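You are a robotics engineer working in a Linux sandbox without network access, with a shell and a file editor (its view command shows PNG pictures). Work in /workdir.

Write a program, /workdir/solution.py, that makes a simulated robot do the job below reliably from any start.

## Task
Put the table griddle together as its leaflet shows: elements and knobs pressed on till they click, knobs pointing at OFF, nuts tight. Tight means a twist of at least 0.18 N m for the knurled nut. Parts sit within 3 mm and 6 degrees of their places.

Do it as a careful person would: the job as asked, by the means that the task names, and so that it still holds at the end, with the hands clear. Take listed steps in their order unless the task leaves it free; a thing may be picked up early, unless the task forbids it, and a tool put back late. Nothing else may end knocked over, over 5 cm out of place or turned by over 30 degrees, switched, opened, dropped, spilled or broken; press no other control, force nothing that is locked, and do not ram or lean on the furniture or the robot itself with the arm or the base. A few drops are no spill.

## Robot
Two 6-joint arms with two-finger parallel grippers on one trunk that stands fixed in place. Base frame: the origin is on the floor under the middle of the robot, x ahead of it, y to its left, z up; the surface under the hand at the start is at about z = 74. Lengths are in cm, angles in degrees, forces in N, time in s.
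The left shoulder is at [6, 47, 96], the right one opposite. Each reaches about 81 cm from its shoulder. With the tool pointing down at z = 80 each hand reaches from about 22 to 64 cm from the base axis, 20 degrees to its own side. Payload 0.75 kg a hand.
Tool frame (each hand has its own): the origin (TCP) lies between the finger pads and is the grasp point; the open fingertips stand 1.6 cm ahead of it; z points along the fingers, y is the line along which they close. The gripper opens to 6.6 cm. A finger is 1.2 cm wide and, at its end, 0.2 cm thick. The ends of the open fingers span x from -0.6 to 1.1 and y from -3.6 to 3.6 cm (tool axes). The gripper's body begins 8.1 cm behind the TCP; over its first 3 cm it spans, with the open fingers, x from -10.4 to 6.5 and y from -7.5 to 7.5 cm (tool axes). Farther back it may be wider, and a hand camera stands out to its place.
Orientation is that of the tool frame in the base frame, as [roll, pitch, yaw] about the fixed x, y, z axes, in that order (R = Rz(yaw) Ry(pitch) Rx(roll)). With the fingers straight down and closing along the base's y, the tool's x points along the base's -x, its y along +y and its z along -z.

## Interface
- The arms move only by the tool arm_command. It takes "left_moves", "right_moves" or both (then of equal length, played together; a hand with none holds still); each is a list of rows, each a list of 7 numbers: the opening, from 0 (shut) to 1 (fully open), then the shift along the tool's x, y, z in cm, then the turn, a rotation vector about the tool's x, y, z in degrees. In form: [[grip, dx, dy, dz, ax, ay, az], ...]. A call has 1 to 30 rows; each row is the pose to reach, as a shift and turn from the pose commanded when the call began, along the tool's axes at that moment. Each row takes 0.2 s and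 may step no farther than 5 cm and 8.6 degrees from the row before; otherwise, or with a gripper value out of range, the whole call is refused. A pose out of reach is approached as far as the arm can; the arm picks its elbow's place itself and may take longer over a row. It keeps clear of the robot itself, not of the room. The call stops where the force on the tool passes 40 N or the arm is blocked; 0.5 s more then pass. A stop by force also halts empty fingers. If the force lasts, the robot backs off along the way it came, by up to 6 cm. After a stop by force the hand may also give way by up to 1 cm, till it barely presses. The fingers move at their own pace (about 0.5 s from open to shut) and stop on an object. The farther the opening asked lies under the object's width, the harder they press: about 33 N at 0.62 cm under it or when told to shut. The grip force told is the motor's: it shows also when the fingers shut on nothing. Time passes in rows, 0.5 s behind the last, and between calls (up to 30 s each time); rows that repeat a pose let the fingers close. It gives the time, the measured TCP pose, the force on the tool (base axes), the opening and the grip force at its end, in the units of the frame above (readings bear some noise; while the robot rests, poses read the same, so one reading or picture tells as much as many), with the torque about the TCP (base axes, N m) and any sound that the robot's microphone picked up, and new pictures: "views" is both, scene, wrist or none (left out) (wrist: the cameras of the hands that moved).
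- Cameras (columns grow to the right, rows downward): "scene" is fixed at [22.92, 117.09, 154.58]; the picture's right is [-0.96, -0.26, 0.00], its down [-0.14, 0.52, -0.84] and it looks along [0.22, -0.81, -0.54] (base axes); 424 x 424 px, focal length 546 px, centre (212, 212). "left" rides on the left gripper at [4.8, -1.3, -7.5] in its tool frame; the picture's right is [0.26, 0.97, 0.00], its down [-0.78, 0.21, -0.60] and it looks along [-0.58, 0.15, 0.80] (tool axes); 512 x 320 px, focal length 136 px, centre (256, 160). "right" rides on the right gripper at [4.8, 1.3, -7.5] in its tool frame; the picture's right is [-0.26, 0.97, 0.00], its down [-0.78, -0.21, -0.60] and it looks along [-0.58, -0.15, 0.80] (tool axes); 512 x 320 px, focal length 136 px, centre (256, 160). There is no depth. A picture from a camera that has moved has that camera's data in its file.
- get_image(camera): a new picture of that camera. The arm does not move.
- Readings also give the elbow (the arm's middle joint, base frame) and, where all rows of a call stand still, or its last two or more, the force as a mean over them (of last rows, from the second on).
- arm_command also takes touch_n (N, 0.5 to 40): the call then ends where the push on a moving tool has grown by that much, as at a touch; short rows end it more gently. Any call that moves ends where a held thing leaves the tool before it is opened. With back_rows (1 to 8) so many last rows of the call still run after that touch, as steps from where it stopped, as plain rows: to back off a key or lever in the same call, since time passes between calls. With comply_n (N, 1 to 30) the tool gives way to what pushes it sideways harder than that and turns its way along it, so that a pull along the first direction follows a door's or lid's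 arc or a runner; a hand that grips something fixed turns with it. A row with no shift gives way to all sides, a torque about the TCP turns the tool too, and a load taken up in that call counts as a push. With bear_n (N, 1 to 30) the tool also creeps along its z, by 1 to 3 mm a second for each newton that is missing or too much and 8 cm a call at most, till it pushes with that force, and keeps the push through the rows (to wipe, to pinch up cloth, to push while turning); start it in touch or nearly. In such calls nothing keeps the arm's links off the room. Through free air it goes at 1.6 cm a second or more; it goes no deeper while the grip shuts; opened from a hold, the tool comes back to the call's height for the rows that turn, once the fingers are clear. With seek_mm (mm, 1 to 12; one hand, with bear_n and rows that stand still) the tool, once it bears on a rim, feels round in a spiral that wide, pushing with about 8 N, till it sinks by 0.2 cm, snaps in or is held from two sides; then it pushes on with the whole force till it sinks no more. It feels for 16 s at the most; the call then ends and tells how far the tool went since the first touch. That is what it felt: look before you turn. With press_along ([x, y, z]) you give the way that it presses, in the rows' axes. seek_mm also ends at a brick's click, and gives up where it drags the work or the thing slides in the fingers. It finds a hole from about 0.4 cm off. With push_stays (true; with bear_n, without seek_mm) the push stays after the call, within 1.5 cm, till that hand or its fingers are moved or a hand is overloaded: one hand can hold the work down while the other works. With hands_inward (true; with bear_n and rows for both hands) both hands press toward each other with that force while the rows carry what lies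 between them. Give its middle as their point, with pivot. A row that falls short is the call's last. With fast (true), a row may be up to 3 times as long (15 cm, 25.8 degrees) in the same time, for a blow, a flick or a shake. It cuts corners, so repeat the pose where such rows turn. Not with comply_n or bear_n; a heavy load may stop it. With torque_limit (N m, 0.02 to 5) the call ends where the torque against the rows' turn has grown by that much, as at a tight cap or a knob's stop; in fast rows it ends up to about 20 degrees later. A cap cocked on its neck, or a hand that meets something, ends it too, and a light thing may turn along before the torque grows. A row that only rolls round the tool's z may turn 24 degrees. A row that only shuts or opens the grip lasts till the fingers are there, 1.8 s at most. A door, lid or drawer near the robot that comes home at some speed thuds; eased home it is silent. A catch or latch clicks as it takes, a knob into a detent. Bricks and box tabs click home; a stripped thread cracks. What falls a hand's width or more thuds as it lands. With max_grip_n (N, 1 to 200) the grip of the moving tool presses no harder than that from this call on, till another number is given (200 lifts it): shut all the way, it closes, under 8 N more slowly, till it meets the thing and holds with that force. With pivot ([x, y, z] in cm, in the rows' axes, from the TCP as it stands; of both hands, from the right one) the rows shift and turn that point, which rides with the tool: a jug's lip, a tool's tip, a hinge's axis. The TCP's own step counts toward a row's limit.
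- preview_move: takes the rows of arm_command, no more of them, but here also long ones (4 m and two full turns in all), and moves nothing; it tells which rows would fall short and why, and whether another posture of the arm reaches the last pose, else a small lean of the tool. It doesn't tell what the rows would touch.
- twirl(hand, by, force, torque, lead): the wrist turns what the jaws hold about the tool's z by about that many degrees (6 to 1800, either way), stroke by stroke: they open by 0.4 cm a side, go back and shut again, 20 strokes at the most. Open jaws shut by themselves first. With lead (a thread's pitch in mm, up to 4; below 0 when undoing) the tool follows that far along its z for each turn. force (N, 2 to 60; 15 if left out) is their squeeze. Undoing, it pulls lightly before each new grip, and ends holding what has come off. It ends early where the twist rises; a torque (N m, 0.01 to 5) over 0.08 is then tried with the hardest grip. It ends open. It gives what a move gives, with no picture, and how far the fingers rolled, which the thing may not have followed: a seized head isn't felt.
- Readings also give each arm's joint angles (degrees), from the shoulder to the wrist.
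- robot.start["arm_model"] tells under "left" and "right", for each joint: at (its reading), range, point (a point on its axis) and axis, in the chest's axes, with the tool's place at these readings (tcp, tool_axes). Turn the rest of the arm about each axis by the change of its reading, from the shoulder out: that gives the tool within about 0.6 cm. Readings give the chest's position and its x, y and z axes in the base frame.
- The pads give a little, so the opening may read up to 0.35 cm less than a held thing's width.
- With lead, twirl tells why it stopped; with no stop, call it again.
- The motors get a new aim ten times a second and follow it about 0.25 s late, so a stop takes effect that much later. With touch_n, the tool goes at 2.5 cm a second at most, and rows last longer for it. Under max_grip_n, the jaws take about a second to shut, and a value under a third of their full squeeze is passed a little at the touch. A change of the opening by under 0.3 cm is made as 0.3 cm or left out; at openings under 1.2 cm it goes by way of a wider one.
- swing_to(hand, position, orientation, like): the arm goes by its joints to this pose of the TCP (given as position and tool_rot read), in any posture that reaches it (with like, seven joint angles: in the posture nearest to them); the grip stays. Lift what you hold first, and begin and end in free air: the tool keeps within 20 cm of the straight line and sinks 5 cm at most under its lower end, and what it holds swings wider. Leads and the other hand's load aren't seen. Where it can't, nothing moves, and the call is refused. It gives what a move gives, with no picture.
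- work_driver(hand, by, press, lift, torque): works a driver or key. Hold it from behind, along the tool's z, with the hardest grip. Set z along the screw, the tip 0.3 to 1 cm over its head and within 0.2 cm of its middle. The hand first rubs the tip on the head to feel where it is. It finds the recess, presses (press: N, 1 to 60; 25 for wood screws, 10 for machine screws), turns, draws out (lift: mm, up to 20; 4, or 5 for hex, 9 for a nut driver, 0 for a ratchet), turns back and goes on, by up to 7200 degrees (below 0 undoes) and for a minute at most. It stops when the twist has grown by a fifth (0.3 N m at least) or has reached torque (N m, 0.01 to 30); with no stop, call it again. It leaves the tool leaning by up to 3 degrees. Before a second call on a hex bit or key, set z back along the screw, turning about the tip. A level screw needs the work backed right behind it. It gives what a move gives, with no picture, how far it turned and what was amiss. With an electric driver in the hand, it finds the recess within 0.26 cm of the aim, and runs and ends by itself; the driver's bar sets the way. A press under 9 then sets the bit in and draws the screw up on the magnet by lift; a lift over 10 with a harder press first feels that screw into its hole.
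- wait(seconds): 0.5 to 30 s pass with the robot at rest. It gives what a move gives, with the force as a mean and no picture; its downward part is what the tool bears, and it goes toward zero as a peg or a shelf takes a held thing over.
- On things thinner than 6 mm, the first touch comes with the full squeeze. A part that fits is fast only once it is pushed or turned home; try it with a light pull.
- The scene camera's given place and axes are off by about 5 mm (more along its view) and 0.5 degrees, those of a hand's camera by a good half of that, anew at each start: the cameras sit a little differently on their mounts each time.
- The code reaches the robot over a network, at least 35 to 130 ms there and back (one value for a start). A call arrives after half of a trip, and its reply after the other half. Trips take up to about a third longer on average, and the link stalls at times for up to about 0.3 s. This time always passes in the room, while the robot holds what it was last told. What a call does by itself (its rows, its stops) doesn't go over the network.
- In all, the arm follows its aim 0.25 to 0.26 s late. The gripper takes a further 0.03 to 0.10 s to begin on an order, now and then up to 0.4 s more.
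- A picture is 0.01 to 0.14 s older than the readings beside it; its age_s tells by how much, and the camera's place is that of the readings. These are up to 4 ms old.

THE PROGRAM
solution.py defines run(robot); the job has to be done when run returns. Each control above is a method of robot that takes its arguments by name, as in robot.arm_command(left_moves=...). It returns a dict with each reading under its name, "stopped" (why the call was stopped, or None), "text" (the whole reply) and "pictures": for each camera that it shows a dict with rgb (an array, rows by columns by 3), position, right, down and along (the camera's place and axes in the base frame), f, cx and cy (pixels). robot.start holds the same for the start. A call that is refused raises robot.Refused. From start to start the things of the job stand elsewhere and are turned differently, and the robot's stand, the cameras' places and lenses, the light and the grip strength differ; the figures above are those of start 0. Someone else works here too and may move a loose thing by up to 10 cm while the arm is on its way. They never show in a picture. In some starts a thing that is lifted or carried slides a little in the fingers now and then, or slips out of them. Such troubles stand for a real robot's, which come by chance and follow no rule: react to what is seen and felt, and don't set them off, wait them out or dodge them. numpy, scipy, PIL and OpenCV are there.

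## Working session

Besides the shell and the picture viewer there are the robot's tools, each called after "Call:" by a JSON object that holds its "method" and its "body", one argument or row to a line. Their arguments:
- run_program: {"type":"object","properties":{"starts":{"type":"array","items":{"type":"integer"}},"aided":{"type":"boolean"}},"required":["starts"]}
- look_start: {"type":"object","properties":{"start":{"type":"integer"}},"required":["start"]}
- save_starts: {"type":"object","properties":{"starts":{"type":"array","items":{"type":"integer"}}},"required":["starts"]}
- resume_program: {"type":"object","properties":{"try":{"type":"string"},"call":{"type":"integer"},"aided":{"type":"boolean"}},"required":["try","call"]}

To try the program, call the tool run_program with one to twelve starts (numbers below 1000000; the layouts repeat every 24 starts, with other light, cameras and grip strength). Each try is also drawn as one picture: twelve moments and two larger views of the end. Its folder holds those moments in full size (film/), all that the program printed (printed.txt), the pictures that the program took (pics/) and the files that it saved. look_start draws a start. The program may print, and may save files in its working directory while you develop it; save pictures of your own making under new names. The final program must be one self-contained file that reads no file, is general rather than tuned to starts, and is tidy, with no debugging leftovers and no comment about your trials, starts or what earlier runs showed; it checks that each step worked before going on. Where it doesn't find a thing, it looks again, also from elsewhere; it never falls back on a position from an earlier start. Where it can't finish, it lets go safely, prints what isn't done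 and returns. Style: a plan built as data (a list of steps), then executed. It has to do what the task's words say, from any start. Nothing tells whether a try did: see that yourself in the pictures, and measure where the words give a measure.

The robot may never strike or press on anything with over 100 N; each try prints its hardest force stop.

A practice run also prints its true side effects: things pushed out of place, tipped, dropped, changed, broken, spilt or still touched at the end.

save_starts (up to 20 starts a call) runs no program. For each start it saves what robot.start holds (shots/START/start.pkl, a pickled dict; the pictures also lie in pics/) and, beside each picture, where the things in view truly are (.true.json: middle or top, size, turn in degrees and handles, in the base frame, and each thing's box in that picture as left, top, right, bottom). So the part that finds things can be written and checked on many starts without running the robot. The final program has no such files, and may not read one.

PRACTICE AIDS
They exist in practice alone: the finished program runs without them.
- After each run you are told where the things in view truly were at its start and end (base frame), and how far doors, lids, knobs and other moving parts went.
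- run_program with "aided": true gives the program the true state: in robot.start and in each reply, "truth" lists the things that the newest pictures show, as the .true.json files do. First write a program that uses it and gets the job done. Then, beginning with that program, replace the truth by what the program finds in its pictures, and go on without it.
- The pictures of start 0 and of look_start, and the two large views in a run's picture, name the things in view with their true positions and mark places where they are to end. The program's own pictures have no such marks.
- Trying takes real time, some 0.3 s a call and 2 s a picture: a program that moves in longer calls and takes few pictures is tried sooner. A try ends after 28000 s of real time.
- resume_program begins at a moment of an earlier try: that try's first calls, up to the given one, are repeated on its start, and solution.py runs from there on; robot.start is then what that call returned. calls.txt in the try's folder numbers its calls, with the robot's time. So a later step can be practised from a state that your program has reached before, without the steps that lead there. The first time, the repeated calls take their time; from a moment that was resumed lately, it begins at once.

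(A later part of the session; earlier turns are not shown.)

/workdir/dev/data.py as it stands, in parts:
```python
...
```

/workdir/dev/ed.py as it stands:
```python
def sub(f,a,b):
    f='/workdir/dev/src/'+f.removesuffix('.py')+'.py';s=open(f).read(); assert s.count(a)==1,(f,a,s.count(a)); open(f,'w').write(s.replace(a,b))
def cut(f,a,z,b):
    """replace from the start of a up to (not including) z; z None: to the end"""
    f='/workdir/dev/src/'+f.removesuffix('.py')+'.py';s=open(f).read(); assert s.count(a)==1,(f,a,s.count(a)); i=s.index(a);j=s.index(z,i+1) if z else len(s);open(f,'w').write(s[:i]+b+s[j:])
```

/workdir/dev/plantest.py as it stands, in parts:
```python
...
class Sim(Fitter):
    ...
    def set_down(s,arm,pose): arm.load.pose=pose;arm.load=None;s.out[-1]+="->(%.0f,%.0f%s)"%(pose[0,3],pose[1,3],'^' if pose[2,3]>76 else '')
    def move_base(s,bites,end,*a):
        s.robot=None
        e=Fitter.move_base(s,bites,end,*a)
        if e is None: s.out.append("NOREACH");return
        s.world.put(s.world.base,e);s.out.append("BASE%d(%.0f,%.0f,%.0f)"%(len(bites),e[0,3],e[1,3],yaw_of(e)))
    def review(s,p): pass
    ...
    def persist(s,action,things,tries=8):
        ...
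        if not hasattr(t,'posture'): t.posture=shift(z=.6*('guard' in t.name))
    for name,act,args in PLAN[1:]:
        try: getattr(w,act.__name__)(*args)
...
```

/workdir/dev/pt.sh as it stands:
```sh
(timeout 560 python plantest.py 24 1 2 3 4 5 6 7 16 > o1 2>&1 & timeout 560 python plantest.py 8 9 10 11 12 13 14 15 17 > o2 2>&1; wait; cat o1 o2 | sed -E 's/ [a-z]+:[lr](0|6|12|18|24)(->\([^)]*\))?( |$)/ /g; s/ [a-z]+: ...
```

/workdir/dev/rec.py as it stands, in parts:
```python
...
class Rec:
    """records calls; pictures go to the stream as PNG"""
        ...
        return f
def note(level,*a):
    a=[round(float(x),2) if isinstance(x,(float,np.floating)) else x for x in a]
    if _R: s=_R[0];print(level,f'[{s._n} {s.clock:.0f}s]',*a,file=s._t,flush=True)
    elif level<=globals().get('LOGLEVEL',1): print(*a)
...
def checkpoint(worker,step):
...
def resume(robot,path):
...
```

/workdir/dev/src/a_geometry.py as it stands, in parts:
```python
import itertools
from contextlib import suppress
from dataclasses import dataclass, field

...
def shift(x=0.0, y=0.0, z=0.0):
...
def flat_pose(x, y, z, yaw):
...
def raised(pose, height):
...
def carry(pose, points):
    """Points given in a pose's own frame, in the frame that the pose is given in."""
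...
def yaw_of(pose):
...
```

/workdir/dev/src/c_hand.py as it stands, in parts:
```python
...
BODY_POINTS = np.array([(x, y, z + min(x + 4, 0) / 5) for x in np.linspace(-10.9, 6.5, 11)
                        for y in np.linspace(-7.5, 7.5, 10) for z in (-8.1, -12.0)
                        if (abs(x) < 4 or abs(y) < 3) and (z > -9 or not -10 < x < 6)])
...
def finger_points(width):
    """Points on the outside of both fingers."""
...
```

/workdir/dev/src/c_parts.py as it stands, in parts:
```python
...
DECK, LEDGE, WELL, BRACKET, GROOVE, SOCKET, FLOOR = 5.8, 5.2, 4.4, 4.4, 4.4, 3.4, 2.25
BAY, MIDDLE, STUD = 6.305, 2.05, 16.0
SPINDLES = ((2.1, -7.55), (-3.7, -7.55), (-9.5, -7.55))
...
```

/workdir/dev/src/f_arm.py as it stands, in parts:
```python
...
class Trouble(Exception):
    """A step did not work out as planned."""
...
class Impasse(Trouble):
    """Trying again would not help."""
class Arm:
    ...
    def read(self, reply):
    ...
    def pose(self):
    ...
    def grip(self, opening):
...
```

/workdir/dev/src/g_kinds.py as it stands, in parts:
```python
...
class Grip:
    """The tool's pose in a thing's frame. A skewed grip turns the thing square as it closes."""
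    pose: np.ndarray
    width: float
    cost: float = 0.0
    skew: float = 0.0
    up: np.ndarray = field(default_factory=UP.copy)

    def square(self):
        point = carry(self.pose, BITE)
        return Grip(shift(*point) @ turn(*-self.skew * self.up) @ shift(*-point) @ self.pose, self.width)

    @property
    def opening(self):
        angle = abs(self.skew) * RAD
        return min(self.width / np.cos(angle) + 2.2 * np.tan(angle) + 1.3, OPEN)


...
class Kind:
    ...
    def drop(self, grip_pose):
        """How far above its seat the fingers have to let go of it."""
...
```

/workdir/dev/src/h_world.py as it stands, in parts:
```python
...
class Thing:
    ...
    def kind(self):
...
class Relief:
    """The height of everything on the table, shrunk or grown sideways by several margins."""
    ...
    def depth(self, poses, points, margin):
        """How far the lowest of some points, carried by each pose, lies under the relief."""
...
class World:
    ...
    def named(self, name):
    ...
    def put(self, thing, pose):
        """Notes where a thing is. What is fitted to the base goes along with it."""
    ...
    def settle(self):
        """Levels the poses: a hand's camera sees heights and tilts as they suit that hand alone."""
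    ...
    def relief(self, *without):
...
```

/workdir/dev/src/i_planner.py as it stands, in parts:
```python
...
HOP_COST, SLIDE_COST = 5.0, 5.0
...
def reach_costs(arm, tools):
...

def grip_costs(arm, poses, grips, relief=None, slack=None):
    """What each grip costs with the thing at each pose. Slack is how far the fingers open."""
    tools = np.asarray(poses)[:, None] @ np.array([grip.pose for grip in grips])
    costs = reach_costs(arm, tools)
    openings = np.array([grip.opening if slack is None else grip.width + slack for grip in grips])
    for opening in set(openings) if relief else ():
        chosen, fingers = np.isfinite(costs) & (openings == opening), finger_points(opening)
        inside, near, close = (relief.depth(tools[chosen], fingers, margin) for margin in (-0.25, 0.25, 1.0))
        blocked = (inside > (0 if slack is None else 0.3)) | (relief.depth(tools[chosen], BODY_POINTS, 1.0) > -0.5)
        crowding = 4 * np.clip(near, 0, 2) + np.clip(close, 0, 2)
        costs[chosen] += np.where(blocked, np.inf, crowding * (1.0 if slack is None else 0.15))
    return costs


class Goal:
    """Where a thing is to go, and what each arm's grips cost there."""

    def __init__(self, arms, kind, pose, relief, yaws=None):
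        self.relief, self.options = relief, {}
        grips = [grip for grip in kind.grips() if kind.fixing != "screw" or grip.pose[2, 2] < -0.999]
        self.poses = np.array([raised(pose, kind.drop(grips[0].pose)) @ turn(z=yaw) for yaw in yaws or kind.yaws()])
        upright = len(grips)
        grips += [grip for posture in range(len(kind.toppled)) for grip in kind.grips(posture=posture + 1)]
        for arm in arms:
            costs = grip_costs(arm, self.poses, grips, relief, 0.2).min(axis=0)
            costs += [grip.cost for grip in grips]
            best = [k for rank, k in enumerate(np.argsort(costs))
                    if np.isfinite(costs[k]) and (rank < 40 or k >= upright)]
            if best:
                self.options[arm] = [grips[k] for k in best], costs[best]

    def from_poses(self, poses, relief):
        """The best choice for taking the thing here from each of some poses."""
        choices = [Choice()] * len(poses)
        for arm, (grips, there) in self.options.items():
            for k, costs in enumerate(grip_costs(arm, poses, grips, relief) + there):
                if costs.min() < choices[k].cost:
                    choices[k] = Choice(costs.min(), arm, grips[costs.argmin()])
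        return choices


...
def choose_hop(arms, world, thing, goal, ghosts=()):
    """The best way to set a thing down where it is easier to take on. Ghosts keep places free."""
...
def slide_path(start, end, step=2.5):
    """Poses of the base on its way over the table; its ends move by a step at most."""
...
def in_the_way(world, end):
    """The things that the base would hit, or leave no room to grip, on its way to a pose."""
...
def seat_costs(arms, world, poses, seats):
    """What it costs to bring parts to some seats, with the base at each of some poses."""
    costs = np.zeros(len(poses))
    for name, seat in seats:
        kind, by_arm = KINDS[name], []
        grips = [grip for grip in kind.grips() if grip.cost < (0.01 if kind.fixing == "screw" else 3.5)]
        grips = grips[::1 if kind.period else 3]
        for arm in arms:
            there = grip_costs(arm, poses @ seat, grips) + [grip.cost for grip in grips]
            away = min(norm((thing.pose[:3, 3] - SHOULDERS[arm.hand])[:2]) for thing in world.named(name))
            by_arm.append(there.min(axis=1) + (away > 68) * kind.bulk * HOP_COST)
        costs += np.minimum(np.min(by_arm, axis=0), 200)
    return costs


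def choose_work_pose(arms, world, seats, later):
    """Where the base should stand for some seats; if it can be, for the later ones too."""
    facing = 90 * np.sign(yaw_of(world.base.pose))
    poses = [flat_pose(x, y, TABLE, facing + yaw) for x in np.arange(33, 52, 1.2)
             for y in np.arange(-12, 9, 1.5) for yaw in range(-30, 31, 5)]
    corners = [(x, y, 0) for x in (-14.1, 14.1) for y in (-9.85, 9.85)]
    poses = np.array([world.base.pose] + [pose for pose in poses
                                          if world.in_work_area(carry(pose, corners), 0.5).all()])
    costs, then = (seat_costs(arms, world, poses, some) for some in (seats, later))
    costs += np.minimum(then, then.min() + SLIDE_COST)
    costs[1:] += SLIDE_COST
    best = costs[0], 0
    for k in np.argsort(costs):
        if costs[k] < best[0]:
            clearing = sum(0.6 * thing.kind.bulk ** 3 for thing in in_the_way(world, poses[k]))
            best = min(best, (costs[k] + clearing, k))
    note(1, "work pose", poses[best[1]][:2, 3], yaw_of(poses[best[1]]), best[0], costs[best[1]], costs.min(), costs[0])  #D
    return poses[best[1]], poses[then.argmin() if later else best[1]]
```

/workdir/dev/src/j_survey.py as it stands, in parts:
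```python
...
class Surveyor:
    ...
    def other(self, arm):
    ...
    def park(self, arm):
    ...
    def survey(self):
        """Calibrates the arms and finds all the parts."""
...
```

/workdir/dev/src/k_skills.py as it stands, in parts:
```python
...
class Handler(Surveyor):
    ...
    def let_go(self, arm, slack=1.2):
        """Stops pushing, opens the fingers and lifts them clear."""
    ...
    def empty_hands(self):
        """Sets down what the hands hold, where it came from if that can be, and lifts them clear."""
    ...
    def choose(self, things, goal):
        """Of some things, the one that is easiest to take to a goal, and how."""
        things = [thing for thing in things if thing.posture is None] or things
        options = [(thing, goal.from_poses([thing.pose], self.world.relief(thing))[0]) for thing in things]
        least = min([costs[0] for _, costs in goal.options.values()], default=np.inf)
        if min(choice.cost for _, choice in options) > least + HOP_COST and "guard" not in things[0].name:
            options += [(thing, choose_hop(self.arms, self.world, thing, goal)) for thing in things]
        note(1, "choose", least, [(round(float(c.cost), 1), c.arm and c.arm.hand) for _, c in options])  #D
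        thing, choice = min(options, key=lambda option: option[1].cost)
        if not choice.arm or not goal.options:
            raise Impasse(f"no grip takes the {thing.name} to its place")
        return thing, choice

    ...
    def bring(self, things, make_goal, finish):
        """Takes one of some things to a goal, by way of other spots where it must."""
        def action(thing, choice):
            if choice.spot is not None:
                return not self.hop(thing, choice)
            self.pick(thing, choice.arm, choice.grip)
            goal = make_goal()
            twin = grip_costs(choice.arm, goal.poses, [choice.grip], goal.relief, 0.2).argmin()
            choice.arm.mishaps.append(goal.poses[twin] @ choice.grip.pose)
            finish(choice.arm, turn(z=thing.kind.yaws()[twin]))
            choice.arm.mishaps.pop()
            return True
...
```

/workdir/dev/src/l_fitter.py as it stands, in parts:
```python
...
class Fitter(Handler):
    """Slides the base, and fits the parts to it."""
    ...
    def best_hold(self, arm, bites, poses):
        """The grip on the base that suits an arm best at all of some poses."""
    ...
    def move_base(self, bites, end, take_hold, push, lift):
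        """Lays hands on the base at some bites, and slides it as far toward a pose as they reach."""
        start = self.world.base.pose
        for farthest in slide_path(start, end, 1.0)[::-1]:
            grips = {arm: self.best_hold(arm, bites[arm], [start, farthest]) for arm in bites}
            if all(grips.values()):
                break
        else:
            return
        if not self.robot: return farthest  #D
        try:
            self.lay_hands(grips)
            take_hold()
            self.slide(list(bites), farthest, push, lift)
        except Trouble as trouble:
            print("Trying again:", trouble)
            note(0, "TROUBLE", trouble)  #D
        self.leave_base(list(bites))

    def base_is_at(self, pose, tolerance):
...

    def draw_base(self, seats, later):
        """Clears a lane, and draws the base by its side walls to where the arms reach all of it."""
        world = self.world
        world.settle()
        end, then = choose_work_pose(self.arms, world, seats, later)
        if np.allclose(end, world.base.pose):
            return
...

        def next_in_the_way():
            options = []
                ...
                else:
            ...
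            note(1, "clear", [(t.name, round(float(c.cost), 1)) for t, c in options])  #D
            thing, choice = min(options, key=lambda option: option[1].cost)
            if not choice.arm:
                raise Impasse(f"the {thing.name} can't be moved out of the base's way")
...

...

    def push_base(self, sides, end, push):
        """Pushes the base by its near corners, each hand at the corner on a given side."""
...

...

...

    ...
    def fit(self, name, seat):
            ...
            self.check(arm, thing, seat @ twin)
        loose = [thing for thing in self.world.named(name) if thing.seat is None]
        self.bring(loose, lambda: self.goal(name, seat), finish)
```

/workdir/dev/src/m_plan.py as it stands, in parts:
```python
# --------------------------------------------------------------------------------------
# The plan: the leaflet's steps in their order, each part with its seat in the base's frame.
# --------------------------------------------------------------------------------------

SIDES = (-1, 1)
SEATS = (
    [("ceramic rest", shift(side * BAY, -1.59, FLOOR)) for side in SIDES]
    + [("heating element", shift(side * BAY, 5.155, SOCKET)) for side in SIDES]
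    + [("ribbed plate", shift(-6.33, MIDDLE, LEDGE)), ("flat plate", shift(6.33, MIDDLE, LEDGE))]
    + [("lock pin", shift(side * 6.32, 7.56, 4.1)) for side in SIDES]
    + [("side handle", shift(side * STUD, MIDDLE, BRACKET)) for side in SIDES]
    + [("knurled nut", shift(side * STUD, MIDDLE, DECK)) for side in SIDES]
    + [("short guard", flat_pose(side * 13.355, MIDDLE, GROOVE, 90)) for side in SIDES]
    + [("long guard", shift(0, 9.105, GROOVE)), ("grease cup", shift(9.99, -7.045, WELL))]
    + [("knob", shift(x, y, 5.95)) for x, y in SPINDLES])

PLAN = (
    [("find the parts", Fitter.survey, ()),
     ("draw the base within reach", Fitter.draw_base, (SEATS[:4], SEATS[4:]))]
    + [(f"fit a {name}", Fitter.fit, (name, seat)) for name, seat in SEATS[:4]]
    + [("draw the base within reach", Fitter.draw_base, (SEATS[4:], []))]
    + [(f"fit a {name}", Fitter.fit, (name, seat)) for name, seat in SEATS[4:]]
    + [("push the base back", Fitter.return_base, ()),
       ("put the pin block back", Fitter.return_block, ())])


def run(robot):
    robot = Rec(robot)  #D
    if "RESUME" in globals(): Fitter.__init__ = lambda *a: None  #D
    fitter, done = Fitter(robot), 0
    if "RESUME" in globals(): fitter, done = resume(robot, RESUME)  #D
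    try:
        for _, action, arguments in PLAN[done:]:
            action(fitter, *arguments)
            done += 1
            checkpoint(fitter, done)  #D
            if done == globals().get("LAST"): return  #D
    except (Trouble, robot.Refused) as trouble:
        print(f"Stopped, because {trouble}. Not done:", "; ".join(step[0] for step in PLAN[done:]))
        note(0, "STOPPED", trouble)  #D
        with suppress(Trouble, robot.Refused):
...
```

```bash
cd /workdir/dev; cat > e1.py <<'E'
from ed import *
sub('a_geometry','import itertools\nfrom contextlib import suppress\n','import heapq\nimport itertools\nfrom contextlib import suppress\nfrom copy import deepcopy\n')
sub('i_planner','''    costs = np.zeros(len(poses))
    for name, seat in seats:''','''    costs, relief = np.zeros(len(poses)), Relief([world.base])
    for name, seat in seats:''')
sub('i_planner','''        grips = grips[::1 if kind.period else 3]
''','''        grips = [grip for grip in grips[::1 if kind.period else 3] if np.isfinite(
            crowding(relief, raised(world.base.pose @ seat @ grip.pose, kind.drop(grip.pose)), grip.width + 0.2, 0.3))]
''')
cut('i_planner','''def grip_costs(''','''class Goal''','''def crowding(relief, tools, opening, give):
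    """How much the fingers are hemmed in. Give is how deep they may seem to reach into something."""
    inside, near, close = (relief.depth(tools, finger_points(opening), margin) for margin in (-0.25, 0.25, 1.0))
    blocked = (inside > give) | (relief.depth(tools, BODY_POINTS, 1.0) > -0.5)
    return np.where(blocked, np.inf, 4 * np.clip(near, 0, 2) + np.clip(close, 0, 2))


def grip_costs(arm, poses, grips, relief=None, seated=False):
    """What each grip costs with the thing at each pose. At a seat, the fingers hardly open."""
    tools = np.asarray(poses)[:, None] @ np.array([grip.pose for grip in grips])
    costs = reach_costs(arm, tools)
    openings = np.array([grip.width + 0.2 if seated else grip.opening for grip in grips])
    for opening in set(openings) if relief else ():
        chosen = np.isfinite(costs) & (openings == opening)
        costs[chosen] += crowding(relief, tools[chosen], opening, 0.3 * seated) * (0.15 if seated else 1.0)
    return costs


''')
sub('i_planner','grips, relief, 0.2).min(axis=0)','grips, relief, True).min(axis=0)')
sub('k_skills','goal.relief, 0.2).argmin()','goal.relief, True).argmin()')
sub('i_planner','''def choose_work_pose(arms, world, seats, later):
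    """Where the base should stand for some seats; if it can be, for the later ones too."""''','''def work_poses(arms, world, seats, later):
    """Where the base could stand for some seats, and where for later ones: the best first, no two alike."""''')
cut('i_planner','''    best = costs[0], 0
''',None,'''    waiting, given = [(costs[0], 0, [])], []
    for k in 1 + np.argsort(costs[1:]):
        while waiting and waiting[0][0] <= costs[k]:
            cost, best, bulky = heapq.heappop(waiting)
            ends = carry(poses[best], corners)
            if not any(bulky == other and np.abs(ends - there).max() < 4 for there, other in given):
                given.append((ends, bulky))
                note(1, "work pose", poses[best][:2, 3], yaw_of(poses[best]), cost, costs[best], costs.min(), costs[0])  #D
                yield poses[best], poses[then.argmin() if later else best]
        things = in_the_way(world, poses[k])
        heapq.heappush(waiting, (costs[k] + sum(0.6 * thing.kind.bulk ** 2 for thing in things), k,
                                 [thing for thing in things if thing.kind.bulk > 2]))
''')
cut('l_fitter','''    def move_base(''','''        try:
            self.lay_hands''','''    def holds_toward(self, bites, end):
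        """The grips at some bites on the base that take it farthest toward a pose, and how far."""
        start = self.world.base.pose
        for farthest in slide_path(start, end, 1.0)[::-1]:
            grips = {arm: self.best_hold(arm, bites[arm], [start, farthest]) for arm in bites}
            if all(grips.values()):
                return grips, farthest
        return {}, start

    def move_base(self, bites, end, take_hold, push, lift):
        """Lays hands on the base, and slides it as far toward a pose as they reach."""
        grips, farthest = self.holds_toward(bites, end)
        if not grips:
            return
''')
cut('l_fitter','''    def draw_base(''','''    def push_base(''','''    def clear_lane(self, end, then, seats):
        """Moves aside what lies in the base's way to a pose, keeping a later pose free too."""
        world = self.world
        ghosts = [Thing("base", pose) for pose in slide_path(world.base.pose, end) + [then]]
        ranks = {thing: sum(other.pose[1, 3] < thing.pose[1, 3] for other in world.named(thing.name))
                 for thing in world.things}

        def next_in_the_way():
            options = []
            for thing in in_the_way(world, end):
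                own = sorted((seat for name, seat in seats if name == thing.name), key=lambda seat: (end @ seat)[1, 3])
                if thing.name == "pin block":
                    goal = Goal(self.arms, thing.kind, thing.pose if thing.home is None else thing.home, Relief([]))
                elif own and thing.kind.fixing != "slot":
                    goal = self.goal(thing.name, own[ranks[thing]], end)
                else:
                    raise Impasse(f"the {thing.name} is in the base's way")
                options.append((thing, choose_hop(self.arms, world, thing, goal, ghosts)))
                if options[-1][1].cost < HOP_COST + 6:
                    break
            note(1, "clear", [(t.name, round(float(c.cost), 1)) for t, c in options])  #D
            thing, choice = min(options, key=lambda option: option[1].cost, default=(None, None))
            if thing and not choice.arm:
                raise Impasse(f"the {thing.name} can't be moved out of the base's way")
            return thing, choice

        for _ in range(len(world.things)):
            if not in_the_way(world, end):
                self.review(end[:3, 3])
            if not in_the_way(world, end):
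                return
            self.persist(lambda thing, choice: not thing or self.hop(thing, choice), next_in_the_way)
        raise Impasse("the base's way does not get clear")

    def draw_to(self, end, then, seats):
        """Clears a lane, and draws the base to a pose by its side walls."""
        base = self.world.base
        wall = 13.35 * np.sign(base.pose[1, 0])

        def take_hold():
            for arm in self.arms:
                arm.grip(0)
                if abs(arm.width - 1.5) > 0.5:
                    raise Trouble("the fingers missed the base's wall")

        if not np.allclose(end, base.pose):
            self.clear_lane(end, then, seats)
            if base.home is None:
                base.home = base.pose
        for _ in range(5):
            if self.base_is_at(end, 1.6):
                return
            self.move_base({arm: [(wall * arm.side, y, 4.75, 90, 1.5, 0) for y in (-1.2, 0.3, 4.2)]
                            for arm in self.arms}, end, take_hold, 6.5, 0.0)
        raise Impasse("the base did not slide to its place")

    def work_pose(self, seats, later):
        """Where the base has to stand for some seats, as a rehearsal shows, and where for later ones."""
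        self.world.settle()
        for end, then in itertools.islice(work_poses(self.arms, self.world, seats, later), 8 if later else 4):
            with suppress(Impasse):
                Rehearsal(self).go_through(end, then, seats, later)
                return end, then
        raise Impasse("there is no place for the base at which the arms reach all of it")

    def draw_base(self, seats, later):
        self.draw_to(*self.work_pose(seats, later), seats + later)

''')
sub('l_fitter','''        self.bring(loose, lambda: self.goal(name, seat), finish)
''','''        self.bring(loose, lambda: self.goal(name, seat), finish)


class Rehearsal(Fitter):
    """Goes through steps on a copy of the world without moving, to see whether they can be done."""

    def __init__(self, fitter):
        self.arms, self.world = fitter.arms, deepcopy(fitter.world)

    def go_through(self, end, then, seats, later):
        _quiet.append(1)  #D
        try:  #D
            self._go(end, then, seats, later)  #D
        except Impasse as impasse:  #D
            _quiet.pop(); note(0, "REHEARSAL fails:", impasse); raise  #D
        _quiet.pop()  #D
    def _go(self, end, then, seats, later):  #D
        self.draw_to(end, then, seats + later)
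        for name, seat in seats:
            self.fit(name, seat)
        if later:
            self.work_pose(later, [])

    def review(self, point):
        """Nothing has been moved in a rehearsal."""

    def move_base(self, bites, end, *_):
        self.world.put(self.world.base, self.holds_toward(bites, end)[1])

    def hop(self, thing, choice):
        thing.home, thing.pose = thing.pose, choice.spot
        return True

    def fit(self, name, seat):
        goal = self.goal(name, seat)
        for _ in range(4):
            thing, choice = self.choose([thing for thing in self.world.named(name) if thing.seat is None], goal)
            if choice.spot is None:
                thing.pose, thing.seat = self.world.base.pose @ seat, seat
                return
            self.hop(thing, choice)
        raise Impasse(f"the {name} does not get to its seat")
''')
E
python e1.py; python - <<'E'
s=open('rec.py').read()
s=s.replace("def note(level,*a):\n","_quiet=[]\ndef note(level,*a):\n    if _quiet and level: level+=2\n")
open('rec.py','w').write(s)
s=open('plantest.py').read()
i=s.index('        s.robot=None');j=s.index('        s.world.put(s.world.base,e)')
s=s[:i]+'''        g,e=s.holds_toward(bites,end)
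        if not g: s.out.append("NOREACH");return
'''+s[j:]
s=s.replace('"L",-1','"L",0')
open('plantest.py','w').write(s)
E
cat lib.py | head -12; sh pt.sh
```

```text
import os,glob
os.environ['OMP_NUM_THREADS']=os.environ['OPENBLAS_NUM_THREADS']='1'
for _f in sorted(glob.glob('/workdir/dev/src/[a-y]_*.py')): exec(compile(open(_f).read(),_f,'exec'))
exec(open("/workdir/dev/rec.py").read())
from data import *
import time
np.set_printoptions(precision=2,suppress=True,linewidth=170)
def draw(pic,items,scale=3,crop=None,gamma=.8):
    im=cv2.resize((255*np.minimum(pic.rgb/255,1)**gamma).astype(np.uint8),None,fx=scale,fy=scale,interpolation=cv2.INTER_CUBIC)
    for it in items:
        o=Outline(pic,*it)
        for p,t in zip(o.pixels,o.tones):
24 (55,4,-94) cpu 37 picks 30 BASE2(47,-3,-60) heati:r30 BASE2(39,-9,-90) flat:l36 side:l42s-14->(42,-15^) knurl:l42->(42,-11^) BASE2(55,4,-94) 
1 (53,1,92) cpu 49 picks 29 BASE2(38,-4,115) short:r0 knob:l42 BASE1(42,-4,98) BASE2(53,1,92) 
2 (52,-0,-86) cpu 42 picks 31 BASE2(38,-6,-65) ceram:r42s28->(58,-16) flat:l30 side:l30->(41,-10^) BASE1(42,-5,-84) BASE2(52,-0,-86) 
3 (55,-11,90) cpu 51 picks 32 BASE2(39,-9,120) ceram:r36s-42->(57,-22) ribbe:l42 knob:r0 BASE1(45,-7,92) BASE2(55,-11,90) 
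4 (52,10,-92) cpu 52 picks 31 BASE2(39,3,-65) heati:r36 BASE2(34,-6,-90) knurl:l30->(37,-8^) BASE2(52,10,-92) 
5 (50,-10,-90) cpu 42 picks 29 BASE2(34,-9,-90) ceram:r30->(49,-21) flat:l30 side:l42s42->(36,-14^) knurl:l36->(37,-11^) BASE2(50,-10,-90) 
6 (52,-2,-95) cpu 44 picks 30 BASE2(39,-4,-60) flat:l30 knurl:l36->(49,18) knurl:l42->(44,-9^) long:r36 BASE1(43,-4,-76) BASE2(52,-2,-95) 
7 (55,4,-91) cpu 31 picks 29 BASE2(41,0,-80) ceram:r36s55->(61,-22) heati:r36 BASE2(39,-4,-90) lock:r54 knurl:l36->(42,-7^) short:r36 BASE2(55,4,-91) 
16 (55,-5,-89) cpu 31 picks 30 BASE2(39,-6,-90) ceram:r42s-42->(55,-19) flat:l30 knurl:l30->(38,-8^) short:r30 knob:l30 BASE2(55,-5,-89) 
8 (57,-6,-97) cpu 36 picks 31 BASE2(39,-8,-90) ceram:r30s28->(55,-21) flat:l30 side:l36->(41,-14^) knurl:l36->(40,-10^) BASE2(57,-6,-97) 
9 (53,-1,-90) cpu 40 picks 29 BASE2(38,-4,-70) knurl:l36->(40,-8^) BASE1(41,-4,-84) BASE2(53,-1,-90) 
10 (51,9,-92) cpu 47 picks 32 BASE2(34,8,-90) ceram:r36s-28->(54,-8) heati:l24s-55->(51,22) BASE2(35,-3,-85) short:r30 BASE2(51,9,-92) 
REHEARSAL fails: the heating element can't be moved out of the base's way
REHEARSAL fails: the heating element can't be moved out of the base's way
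REHEARSAL fails: the heating element can't be moved out of the base's way
REHEARSAL fails: the heating element can't be moved out of the base's way
REHEARSAL fails: the heating element can't be moved out of the base's way
REHEARSAL fails: the heating element does not get to its seat
REHEARSAL fails: the heating element does not get to its seat
REHEARSAL fails: the heating element can't be moved out of the base's way
REHEARSAL fails: the heating element is in the base's way
REHEARSAL fails: the heating element is in the base's way
REHEARSAL fails: the heating element is in the base's way
REHEARSAL fails: the heating element is in the base's way
11 (58,6,-88) cpu 67 picks 28 !!there is no place for the base at which the arms reach all of it!! !!no grip takes the ceramic rest to its place!! !!loops!! !!no grip takes the heating element to its place!! !!there is no place for the base at which the arms reach all of it!! flat:l42 lock:l36 !!no grip takes the lock pin to its place!! side:r30 !!no grip takes the knurled nut to its place!! !!no grip takes the knurl
12 (52,-0,-92) cpu 53 picks 33 BASE2(37,-3,-75) ceram:r36s-14->(58,-16) short:r0 BASE1(39,-3,-84) BASE2(52,-0,-92) 
13 (54,0,-91) cpu 42 picks 29 BASE2(38,-4,-75) side:l36s-14->(41,-11^) knurl:l36->(41,-8^) BASE1(41,-4,-87) BASE2(54,0,-91) 
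14 (55,4,95) cpu 39 picks 31 BASE2(43,2,110) ceram:r36 knurl:l30->(54,30) short:r30 knob:l36 NOREACH BASE2(55,4,95) 
15 (56,-5,-93) cpu 34 picks 29 pin:l36->(69,15) BASE2(39,-9,-90) ceram:r30s-14->(55,-21) flat:l36 side:l36s14->(40,-15^) knurl:l30->(38,-11^) BASE2(56,-5,-93) pin:l36->(35,-12)
17 (51,9,-86) cpu 52 picks 31 BASE2(39,6,-60) ceram:r30 ceram:r36s-42->(57,-15) heati:r42 BASE2(34,-6,-90) side:l36s55->(36,-11^) BASE2(51,9,-86) 
```

```bash
cd /workdir/dev; cat > e1.py <<'E'
from ed import *
sub('i_planner','''def work_poses(arms, world, seats, later):
    """Where the base could stand for some seats, and where for later ones: the best first, no two alike."""''','''def work_poses(arms, world, stages):
    """Where the base could stand for the first stage, and where for the last: the best first, no two alike."""''')
sub('i_planner','''    costs, then = (seat_costs(arms, world, poses, some) for some in (seats, later))
    costs += np.minimum(then, then.min() + SLIDE_COST)
''','''    costs = seat_costs(arms, world, poses, stages[-1])
    last = costs.argmin()
    for slides, seats in enumerate(stages[-2::-1], 1):
        costs = seat_costs(arms, world, poses, seats) + np.minimum(costs, costs.min() + SLIDE_COST * slides)
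''')
sub('i_planner','poses[then.argmin() if later else best]','poses[last if stages[1:] else best]')
sub('k_skills','''        """Of some things, the one that is easiest to take to a goal, and how."""''','''        """Of some things, the one to take to a goal, and how. Bulky ones near the robot go first."""''')
sub('k_skills','''        thing, choice = min(options, key=lambda option: option[1].cost)
''','''        thing, choice = min(options, key=lambda pair: pair[1].cost + 0.03 * pair[0].kind.bulk * pair[0].pose[0, 3])
''')
cut('l_fitter','''    def work_pose(self''','''    def push_base''','''    def work_pose(self, stages):
        """Where the base has to stand for the first stage, as a rehearsal shows, and where for the last."""
        self.world.settle()
        for end, then in itertools.islice(work_poses(self.arms, self.world, stages), 2 + 2 * len(stages)):
            with suppress(Impasse):
                Rehearsal(self).go_through(end, then, stages)
                return end, then
        raise Impasse("there is no place for the base at which the arms reach all of it")

    def draw_base(self, stages):
        self.draw_to(*self.work_pose(stages), sum(stages, []))

''')
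sub('l_fitter','def go_through(self, end, then, seats, later):','def go_through(self, end, then, stages):')
sub('l_fitter','self._go(end, then, seats, later)','self._go(end, then, stages)')
cut('l_fitter','    def _go(','''    def review(self, point):
        """Nothing''','''    def _go(self, end, then, stages):  #D
        self.draw_to(end, then, sum(stages, []))
        for name, seat in stages[0]:
            self.fit(name, seat)
        if stages[1:]:
            self.work_pose(stages[1:])

''')
sub('l_fitter','''        ranks = {thing: sum(other.pose[1, 3] < thing.pose[1, 3] for other in world.named(thing.name))
''','''        ranks = {thing: sum(other.pose[1, 3] < thing.pose[1, 3] for other in world.loose(thing.name))
''')
sub('l_fitter','''        loose = [thing for thing in self.world.named(name) if thing.seat is None]
        self.bring(loose, ''','''        self.bring(self.world.loose(name), ''')
sub('l_fitter','''self.choose([thing for thing in self.world.named(name) if thing.seat is None], goal)''','''self.choose(self.world.loose(name), goal)''')
sub('i_planner','for thing in world.named(name))','for thing in world.loose(name))')
sub('h_world','''    @property
    def base(self):''','''    def loose(self, name):
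        return [thing for thing in self.named(name) if thing.seat is None]

    @property
    def base(self):''')
open('src/m_plan.py','w').write('''# --------------------------------------------------------------------------------------
# The plan: the leaflet's steps in their order, each part with its seat in the base's frame.
# --------------------------------------------------------------------------------------


def make_plan(base):
    """The steps of the job. Between its stages the base may be drawn to where room has come free."""
    right, left = sides = np.sign(base.pose[1, 0]) * np.array([-1, 1])
    stages = [
        [("ceramic rest", shift(side * BAY, -1.59, FLOOR)) for side in sides]
        + [("heating element", shift(right * BAY, 5.155, SOCKET))],
        [("heating element", shift(left * BAY, 5.155, SOCKET))],
        [("ribbed plate", shift(-6.33, MIDDLE, LEDGE)), ("flat plate", shift(6.33, MIDDLE, LEDGE))]
        + [("lock pin", shift(side * 6.32, 7.56, 4.1)) for side in sides]
        + [("side handle", shift(side * STUD, MIDDLE, BRACKET)) for side in sides]
        + [("knurled nut", shift(side * STUD, MIDDLE, DECK)) for side in sides]
        + [("short guard", flat_pose(side * 13.355, MIDDLE, GROOVE, 90)) for side in sides]
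        + [("long guard", shift(0, 9.105, GROOVE)), ("grease cup", shift(9.99, -7.045, WELL))]
        + [("knob", shift(x, y, 5.95)) for x, y in SPINDLES]]
    plan = []
    for k, seats in enumerate(stages):
        plan.append(("draw the base within reach", Fitter.draw_base, (stages[k:],)))
        plan += [(f"fit a {name}", Fitter.fit, (name, seat)) for name, seat in seats]
    return plan + [("push the base back", Fitter.return_base, ()),
                   ("put the pin block back", Fitter.return_block, ())]


def run(robot):
    robot = Rec(robot)  #D
    if "RESUME" in globals(): Fitter.__init__ = Fitter.survey = lambda *a: None  #D
    fitter = Fitter(robot)
    plan = [("the whole job", None, ())]
    fitter, done = resume(robot, RESUME) if "RESUME" in globals() else (fitter, 1)  #D
    try:
        fitter.survey()
        plan = make_plan(fitter.world.base)
        del plan[:done - 1]  #D
        while plan:
            checkpoint(fitter, 25 - len(plan))  #D
            if 25 - len(plan) == globals().get("LAST"): return  #D
            _, action, arguments = plan[0]
            action(fitter, *arguments)
            plan.pop(0)
        note(0, "== all done, cpu", _time.process_time())  #D
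    except (Trouble, robot.Refused) as trouble:
        print(f"Stopped, because {trouble}. Not done:", "; ".join(step[0] for step in plan))
        note(0, "STOPPED", trouble)  #D
        with suppress(Trouble, robot.Refused):
            fitter.empty_hands()
    for arm in fitter.arms:
        with suppress(Trouble, robot.Refused):
            if arm.load:
                fitter.let_go(arm)
            fitter.park(arm)
''')
sub('m_plan','''    right, left = sides = np.sign(base.pose[1, 0]) * np.array([-1, 1])''','''    left, right = sides = np.sign(base.pose[1, 0]) * np.array([1, -1])''')
E
python e1.py; sed -i 's/PLAN\[1:\]/make_plan(w.world.base)/' plantest.py; for r in 028_start44 028_start45 028_start46 028_start47 029_start48 029_start49 029_start50 029_start51; do cp /workdir/runs/$r/state_1.pkl w/${r#*start}.pkl; done
cat > pt.sh <<'E'
(timeout 1500 python plantest.py ${A:-24 1 2 3 4 5 6 7 16 42 43 44 45} > o1 2>&1 & timeout 1500 python plantest.py ${B:-11 8 9 10 12 13 14 15 17 46 47 48 49} > o2 2>&1; wait; cat o1 o2 | sed -E 's/ [a-z]+:[lr](0|6|12|18|24)(->\([^)]*\))?( |$)/ /g; s/ [a-z]+:[lr](0|6|12|18|24)(->\([^)]*\))?( |$)/ /g;s/ [a-z]+:[lr](0|6|12|18|24)(->\([^)]*\))?( |$)/ /g;s/ [a-z]+:[lr](0|6|12|18|24)(->\([^)]*\))?( |$)/ /g' | uniq -c | cut -c6-330)
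E
A="11 24 10 3" B="17 44 47 48" sh pt.sh
```

```text
 1 11 (58,6,-88) cpu 79 picks 33 BASE2(44,4,-110) BASE2(39,-9,-90) flat:l36 side:l36s14->(41,-15^) knurl:l30->(46,15) knurl:l36->(39,-10^) greas:r30s-14->(40,-16^) BASE2(58,6,-88) 
 1 24 (55,4,-94) cpu 62 picks 30 BASE2(47,-3,-60) heati:r30 BASE2(39,-9,-90) flat:l36 side:l42s-14->(42,-15^) knurl:l42->(42,-11^) BASE2(55,4,-94) 
 1 10 (51,9,-92) cpu 88 picks 32 BASE2(34,8,-90) ceram:r36s-28->(54,-8) heati:r24s14->(57,-6) BASE2(35,-3,-85) short:r30 BASE2(51,9,-92) 
 1 3 (55,-11,90) cpu 77 picks 31 BASE2(39,-9,120) ceram:r36s-42->(57,-22) ribbe:l42 knob:r12 BASE1(45,-7,92) BASE2(55,-11,90) 
 1 17 (51,9,-86) cpu 103 picks 33 BASE2(37,6,-105) ceram:r36s-42->(49,-7) BASE2(39,6,-60) heati:r42 BASE2(34,-6,-90) side:l36s55->(36,-11^) BASE2(51,9,-86) 
 1 44 (56,-6,-99) cpu 56 picks 29 BASE2(39,-8,-90) flat:l30 lock:l48 side:l48->(42,-14^) knurl:l36->(39,-10^) BASE2(56,-6,-99) pin:r30s14->(36,-13) 
 1 47 (54,-2,-91) cpu 75 picks 29 BASE2(37,-3,-80) ceram:r36s-55->(53,-18) long:r12 BASE2(54,-2,-91) 
 1 48 (55,4,-94) cpu 64 picks 30 BASE2(47,-3,-60) heati:r30 BASE2(39,-9,-90) flat:l36 side:l42s-14->(42,-15^) knurl:l42->(42,-11^) BASE2(55,4,-94) 
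```

```bash
cd /workdir/dev; timeout 500 python -m cProfile -s cumtime plantest.py 17 | grep -v "^$" | awk 'NR>3' | head -42 | cut -c1-130; cat src/e_kinematics.py | sed -n 1,75p; sed -n 14,100p src/a_geometry.py
```

```text
   ncalls  tottime  percall  cumtime  percall filename:lineno(function)
    400/1    0.014    0.000  100.506  100.506 {built-in method builtins.exec}
        1    0.001    0.001  100.506  100.506 plantest.py:1(<module>)
        3    0.000    0.000   94.600   31.533 l_fitter.py:170(draw_base)
      6/3    0.003    0.000   90.178   30.059 l_fitter.py:161(work_pose)
       12    0.169    0.014   76.897    6.408 i_planner.py:161(work_poses)
      944    1.930    0.002   60.751    0.064 i_planner.py:39(grip_costs)
       10    0.405    0.040   58.223    5.822 i_planner.py:145(seat_costs)
      944    4.920    0.005   50.570    0.054 i_planner.py:18(reach_costs)
      6/3    0.000    0.000   45.824   15.275 l_fitter.py:412(go_through)
      6/3    0.005    0.001   45.823   15.274 l_fitter.py:419(_go)
     1888    0.766    0.000   33.028    0.017 f_arm.py:65(joints_at)
     1888   28.107    0.015   32.262    0.017 e_kinematics.py:41(joints_for)
      944    0.006    0.000   19.435    0.021 f_arm.py:68(margin)
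     4155    6.104    0.001   17.397    0.004 i_planner.py:127(in_the_way)
     6178    0.146    0.000   14.890    0.002 i_planner.py:32(crowding)
       30    0.055    0.002   13.330    0.444 i_planner.py:94(choose_hop)
    24712    0.081    0.000   13.229    0.001 i_planner.py:34(<genexpr>)
        9    0.001    0.000    9.823    1.091 l_fitter.py:139(draw_to)
        9    0.001    0.000    9.490    1.054 l_fitter.py:105(clear_lane)
       17    0.011    0.001    9.237    0.543 l_fitter.py:112(next_in_the_way)
    24778    3.664    0.000    9.162    0.000 h_world.py:56(depth)
       28    0.003    0.000    9.038    0.323 plantest.py:16(persist)
       50    0.002    0.000    7.856    0.157 l_fitter.py:436(fit)
   499144    6.153    0.000    7.544    0.000 a_geometry.py:73(carry)
       80    0.024    0.000    7.497    0.094 k_skills.py:203(choose)
   264940    1.035    0.000    6.746    0.000 a_geometry.py:47(flat_pose)
      106    0.015    0.000    6.646    0.063 l_fitter.py:8(goal)
   515487    6.637    0.000    6.637    0.000 {method 'reduce' of 'numpy.ufunc' objects}
    18534    1.025    0.000    6.530    0.000 c_hand.py:20(finger_points)
      110    0.061    0.001    6.522    0.059 i_planner.py:53(__init__)
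     1888    2.304    0.001    5.618    0.003 e_kinematics.py:59(joint_margin)
   313289    1.442    0.000    5.390    0.000 a_geometry.py:40(turn)
       30    0.549    0.018    5.194    0.173 i_planner.py:77(free_spots)
        9    0.001    0.000    5.033    0.559 k_skills.py:179(persist)
      273    1.011    0.004    4.892    0.018 g_kinds.py:58(grips)
       20    0.000    0.000    4.818    0.241 k_skills.py:221(bring)
       19    0.000    0.000    4.625    0.243 plantest.py:13(fit)
   117205    0.092    0.000    3.817    0.000 {method 'min' of 'numpy.ndarray' objects}
   117205    0.049    0.000    3.724    0.000 _methods.py:45(_amin)
    95940    1.174    0.000    3.635    0.000 _linalg.py:2623(norm)
      196    0.036    0.000    3.596    0.018 i_planner.py:67(from_poses)
# --------------------------------------------------------------------------------------
# Kinematics. The joints are waist, shoulder, elbow, forearm roll, wrist and hand roll.
# --------------------------------------------------------------------------------------

HANDS = ("left", "right")
SHOULDERS = {"left": np.array([6.0, 47.0, 96.0]), "right": np.array([6.0, -47.0, 96.0])}
UPPER_ARM, FOREARM, HAND_LENGTH = np.array([5.955, 0.0, 30.0]), 30.0, 19.975
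LINKS = np.array([0 * UP, 0 * UP, UPPER_ARM, FOREARM * UP, 0 * UP, HAND_LENGTH * UP])
AXES = (2, 1, 1, 2, 1, 2)
JOINT_LOW = np.array([-120.0, -60.0, 22.0, -100.0, 8.0, -172.0])
JOINT_HIGH = np.array([120.0, 69.3, 150.0, 100.0, 122.0, 172.0])
TRUNK_EDGE = np.array([16.3, 82.9])
HAND_BALLS = np.array([(x, side * y, z, radius) for side in (-1, 1) for x, y, z, radius in (
    (0.1, 3.1, -1, 3.4), (0.15, 3.9, -5.3, 4.5), (-0.2, 4.8, -8.5, 4.6), (-10.1, 1.4, -11.6, 2.6),
    (6.1, 0.6, -8.6, 1.7), (0, 2, -20, 5))])


def joint_frames(hand, joints):
    """The frames of the six joints; the last is that of the tool."""
    frames, pose = [], shift(*SHOULDERS[hand])
    for link, axis, angle in zip(LINKS, AXES, np.moveaxis(joints, -1, 0) * RAD):
        step, a, b = np.tile(shift(*link), (*angle.shape, 1, 1)), (axis + 1) % 3, (axis + 2) % 3
        step[..., a, a] = step[..., b, b] = np.cos(angle)
        step[..., b, a], step[..., a, b] = np.sin(angle), -np.sin(angle)
        pose = pose @ step
        frames.append(pose)
    return frames


def tool_pose(hand, joints):
    return joint_frames(hand, joints)[-1]


def jacobian(hand, joints):
    """The tool's twist, in its own frame, for one degree of each joint."""
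    frames = joint_frames(hand, joints)
    back = inverse(frames[-1])
    return np.array([adjoint(back @ frame)[:, 3 + axis] for frame, axis in zip(frames, AXES)]).T


def joints_for(hand, poses):
    """Joint angles, elbow up, for one tool pose or many. Too far off, the arm is straight."""
    wrist = poses[..., :3, 3] - HAND_LENGTH * poses[..., :3, 2] - SHOULDERS[hand]
    x, y, z = np.moveaxis(wrist, -1, 0)
    upper, crook = norm(UPPER_ARM), np.arctan2(UPPER_ARM[0], UPPER_ARM[2])
    span = np.clip(np.linalg.norm(wrist, axis=-1), 1.0, upper + FOREARM - 1e-6)
    waist = np.arctan2(y, x)
    shoulder = (np.arctan2(np.hypot(x, y), z) - crook
                - np.arccos((upper ** 2 + span ** 2 - FOREARM ** 2) / (2 * upper * span)))
    elbow = crook + np.arccos((span ** 2 - upper ** 2 - FOREARM ** 2) / (2 * upper * FOREARM))
    x, y, z = np.moveaxis(poses[..., :3, :3], (-2, -1), (0, 1))
    x, y = np.cos(waist) * x + np.sin(waist) * y, np.cos(waist) * y - np.sin(waist) * x
    cos, sin = np.cos(shoulder + elbow), np.sin(shoulder + elbow)
    x, z = cos * x - sin * z, cos * z + sin * x
    return np.stack([waist, shoulder, elbow, np.arctan2(y[2], x[2]),
                     np.arccos(np.clip(z[2], -1, 1)), np.arctan2(z[1], -z[0])], axis=-1) / RAD


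def joint_margin(joints):
    """How many degrees the joints stay inside their working ranges."""
    return np.minimum(joints - JOINT_LOW, JOINT_HIGH - joints).min(axis=-1)


def trunk_gap(hand, joints):
    """How far the hand stays from the beam that carries the arms."""
    balls = carry(tool_pose(hand, joints), HAND_BALLS[:, :3])
    outside = np.maximum(balls[..., ::2] - TRUNK_EDGE, 0)
    return (np.linalg.norm(outside, axis=-1) - HAND_BALLS[:, 3]).min(axis=-1)


@dataclass
class Calibration:
    """What an arm's joint readings are off by, and where its camera sits on the tool."""
    hand: str
    mount: np.ndarray
# Geometry. Poses are 4x4 matrices, lengths are in cm and angles in degrees.
# --------------------------------------------------------------------------------------

RAD = np.pi / 180
UP, LEVEL = np.array([0.0, 0.0, 1.0]), np.array([1.0, 1.0, 0.0])


def unit(v):
    v = np.asarray(v, float)
    return v / (np.linalg.norm(v, axis=-1, keepdims=True) + 1e-12)


def norm(v):
    return float(np.linalg.norm(v))


def wrap(angle, period=360.0):
    return (angle + period / 2) % period - period / 2


def shift(x=0.0, y=0.0, z=0.0):
    pose = np.eye(4)
    pose[:3, 3] = x, y, z
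    return pose


def turn(x=0.0, y=0.0, z=0.0):
    """The pose that turns by a rotation vector."""
    pose = np.eye(4)
    pose[:3, :3] = cv2.Rodrigues(np.array([x, y, z], float) * RAD)[0]
    return pose


def flat_pose(x, y, z, yaw):
    return shift(x, y, z) @ turn(z=yaw)


def raised(pose, height):
    return shift(z=height) @ pose


def inverse(pose):
    out = np.eye(4)
    out[:3, :3] = pose[:3, :3].T
    out[:3, 3] = -pose[:3, :3].T @ pose[:3, 3]
    return out


def from_twist(twist):
    """The pose for a shift and a rotation vector, given as six numbers."""
    pose = turn(*twist[3:])
    pose[:3, 3] = twist[:3]
    return pose


def to_twist(pose):
    return np.r_[pose[:3, 3], Rotation.from_matrix(pose[:3, :3]).as_rotvec(degrees=True)]


def carry(pose, points):
    """Points given in a pose's own frame, in the frame that the pose is given in."""
    offset = pose[:3, 3] if pose.ndim == 2 else pose[..., None, :3, 3]
    return np.asarray(points, float) @ np.swapaxes(pose[..., :3, :3], -1, -2) + offset


def yaw_of(pose):
    return np.arctan2(pose[1, 0] - pose[0, 1], pose[0, 0] + pose[1, 1]) / RAD


def tilt_of(pose):
    return np.arccos(np.clip(pose[2, 2], -1, 1)) / RAD


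def adjoint(pose):
    """Maps a small twist in a pose's own frame to the frame that the pose is given in."""
    rot, out = pose[:3, :3], np.zeros((6, 6))
    out[:3, :3] = out[3:, 3:] = rot
    out[:3, 3:] = np.cross(pose[:3, 3], rot.T).T * RAD
    return out


def spread(*sigmas):
    return np.diag(np.square(np.array(sigmas, float)))


def moved_spread(pose, covariance):
    """The covariance of a twist in a pose's own frame, in the frame that it is given in."""
```

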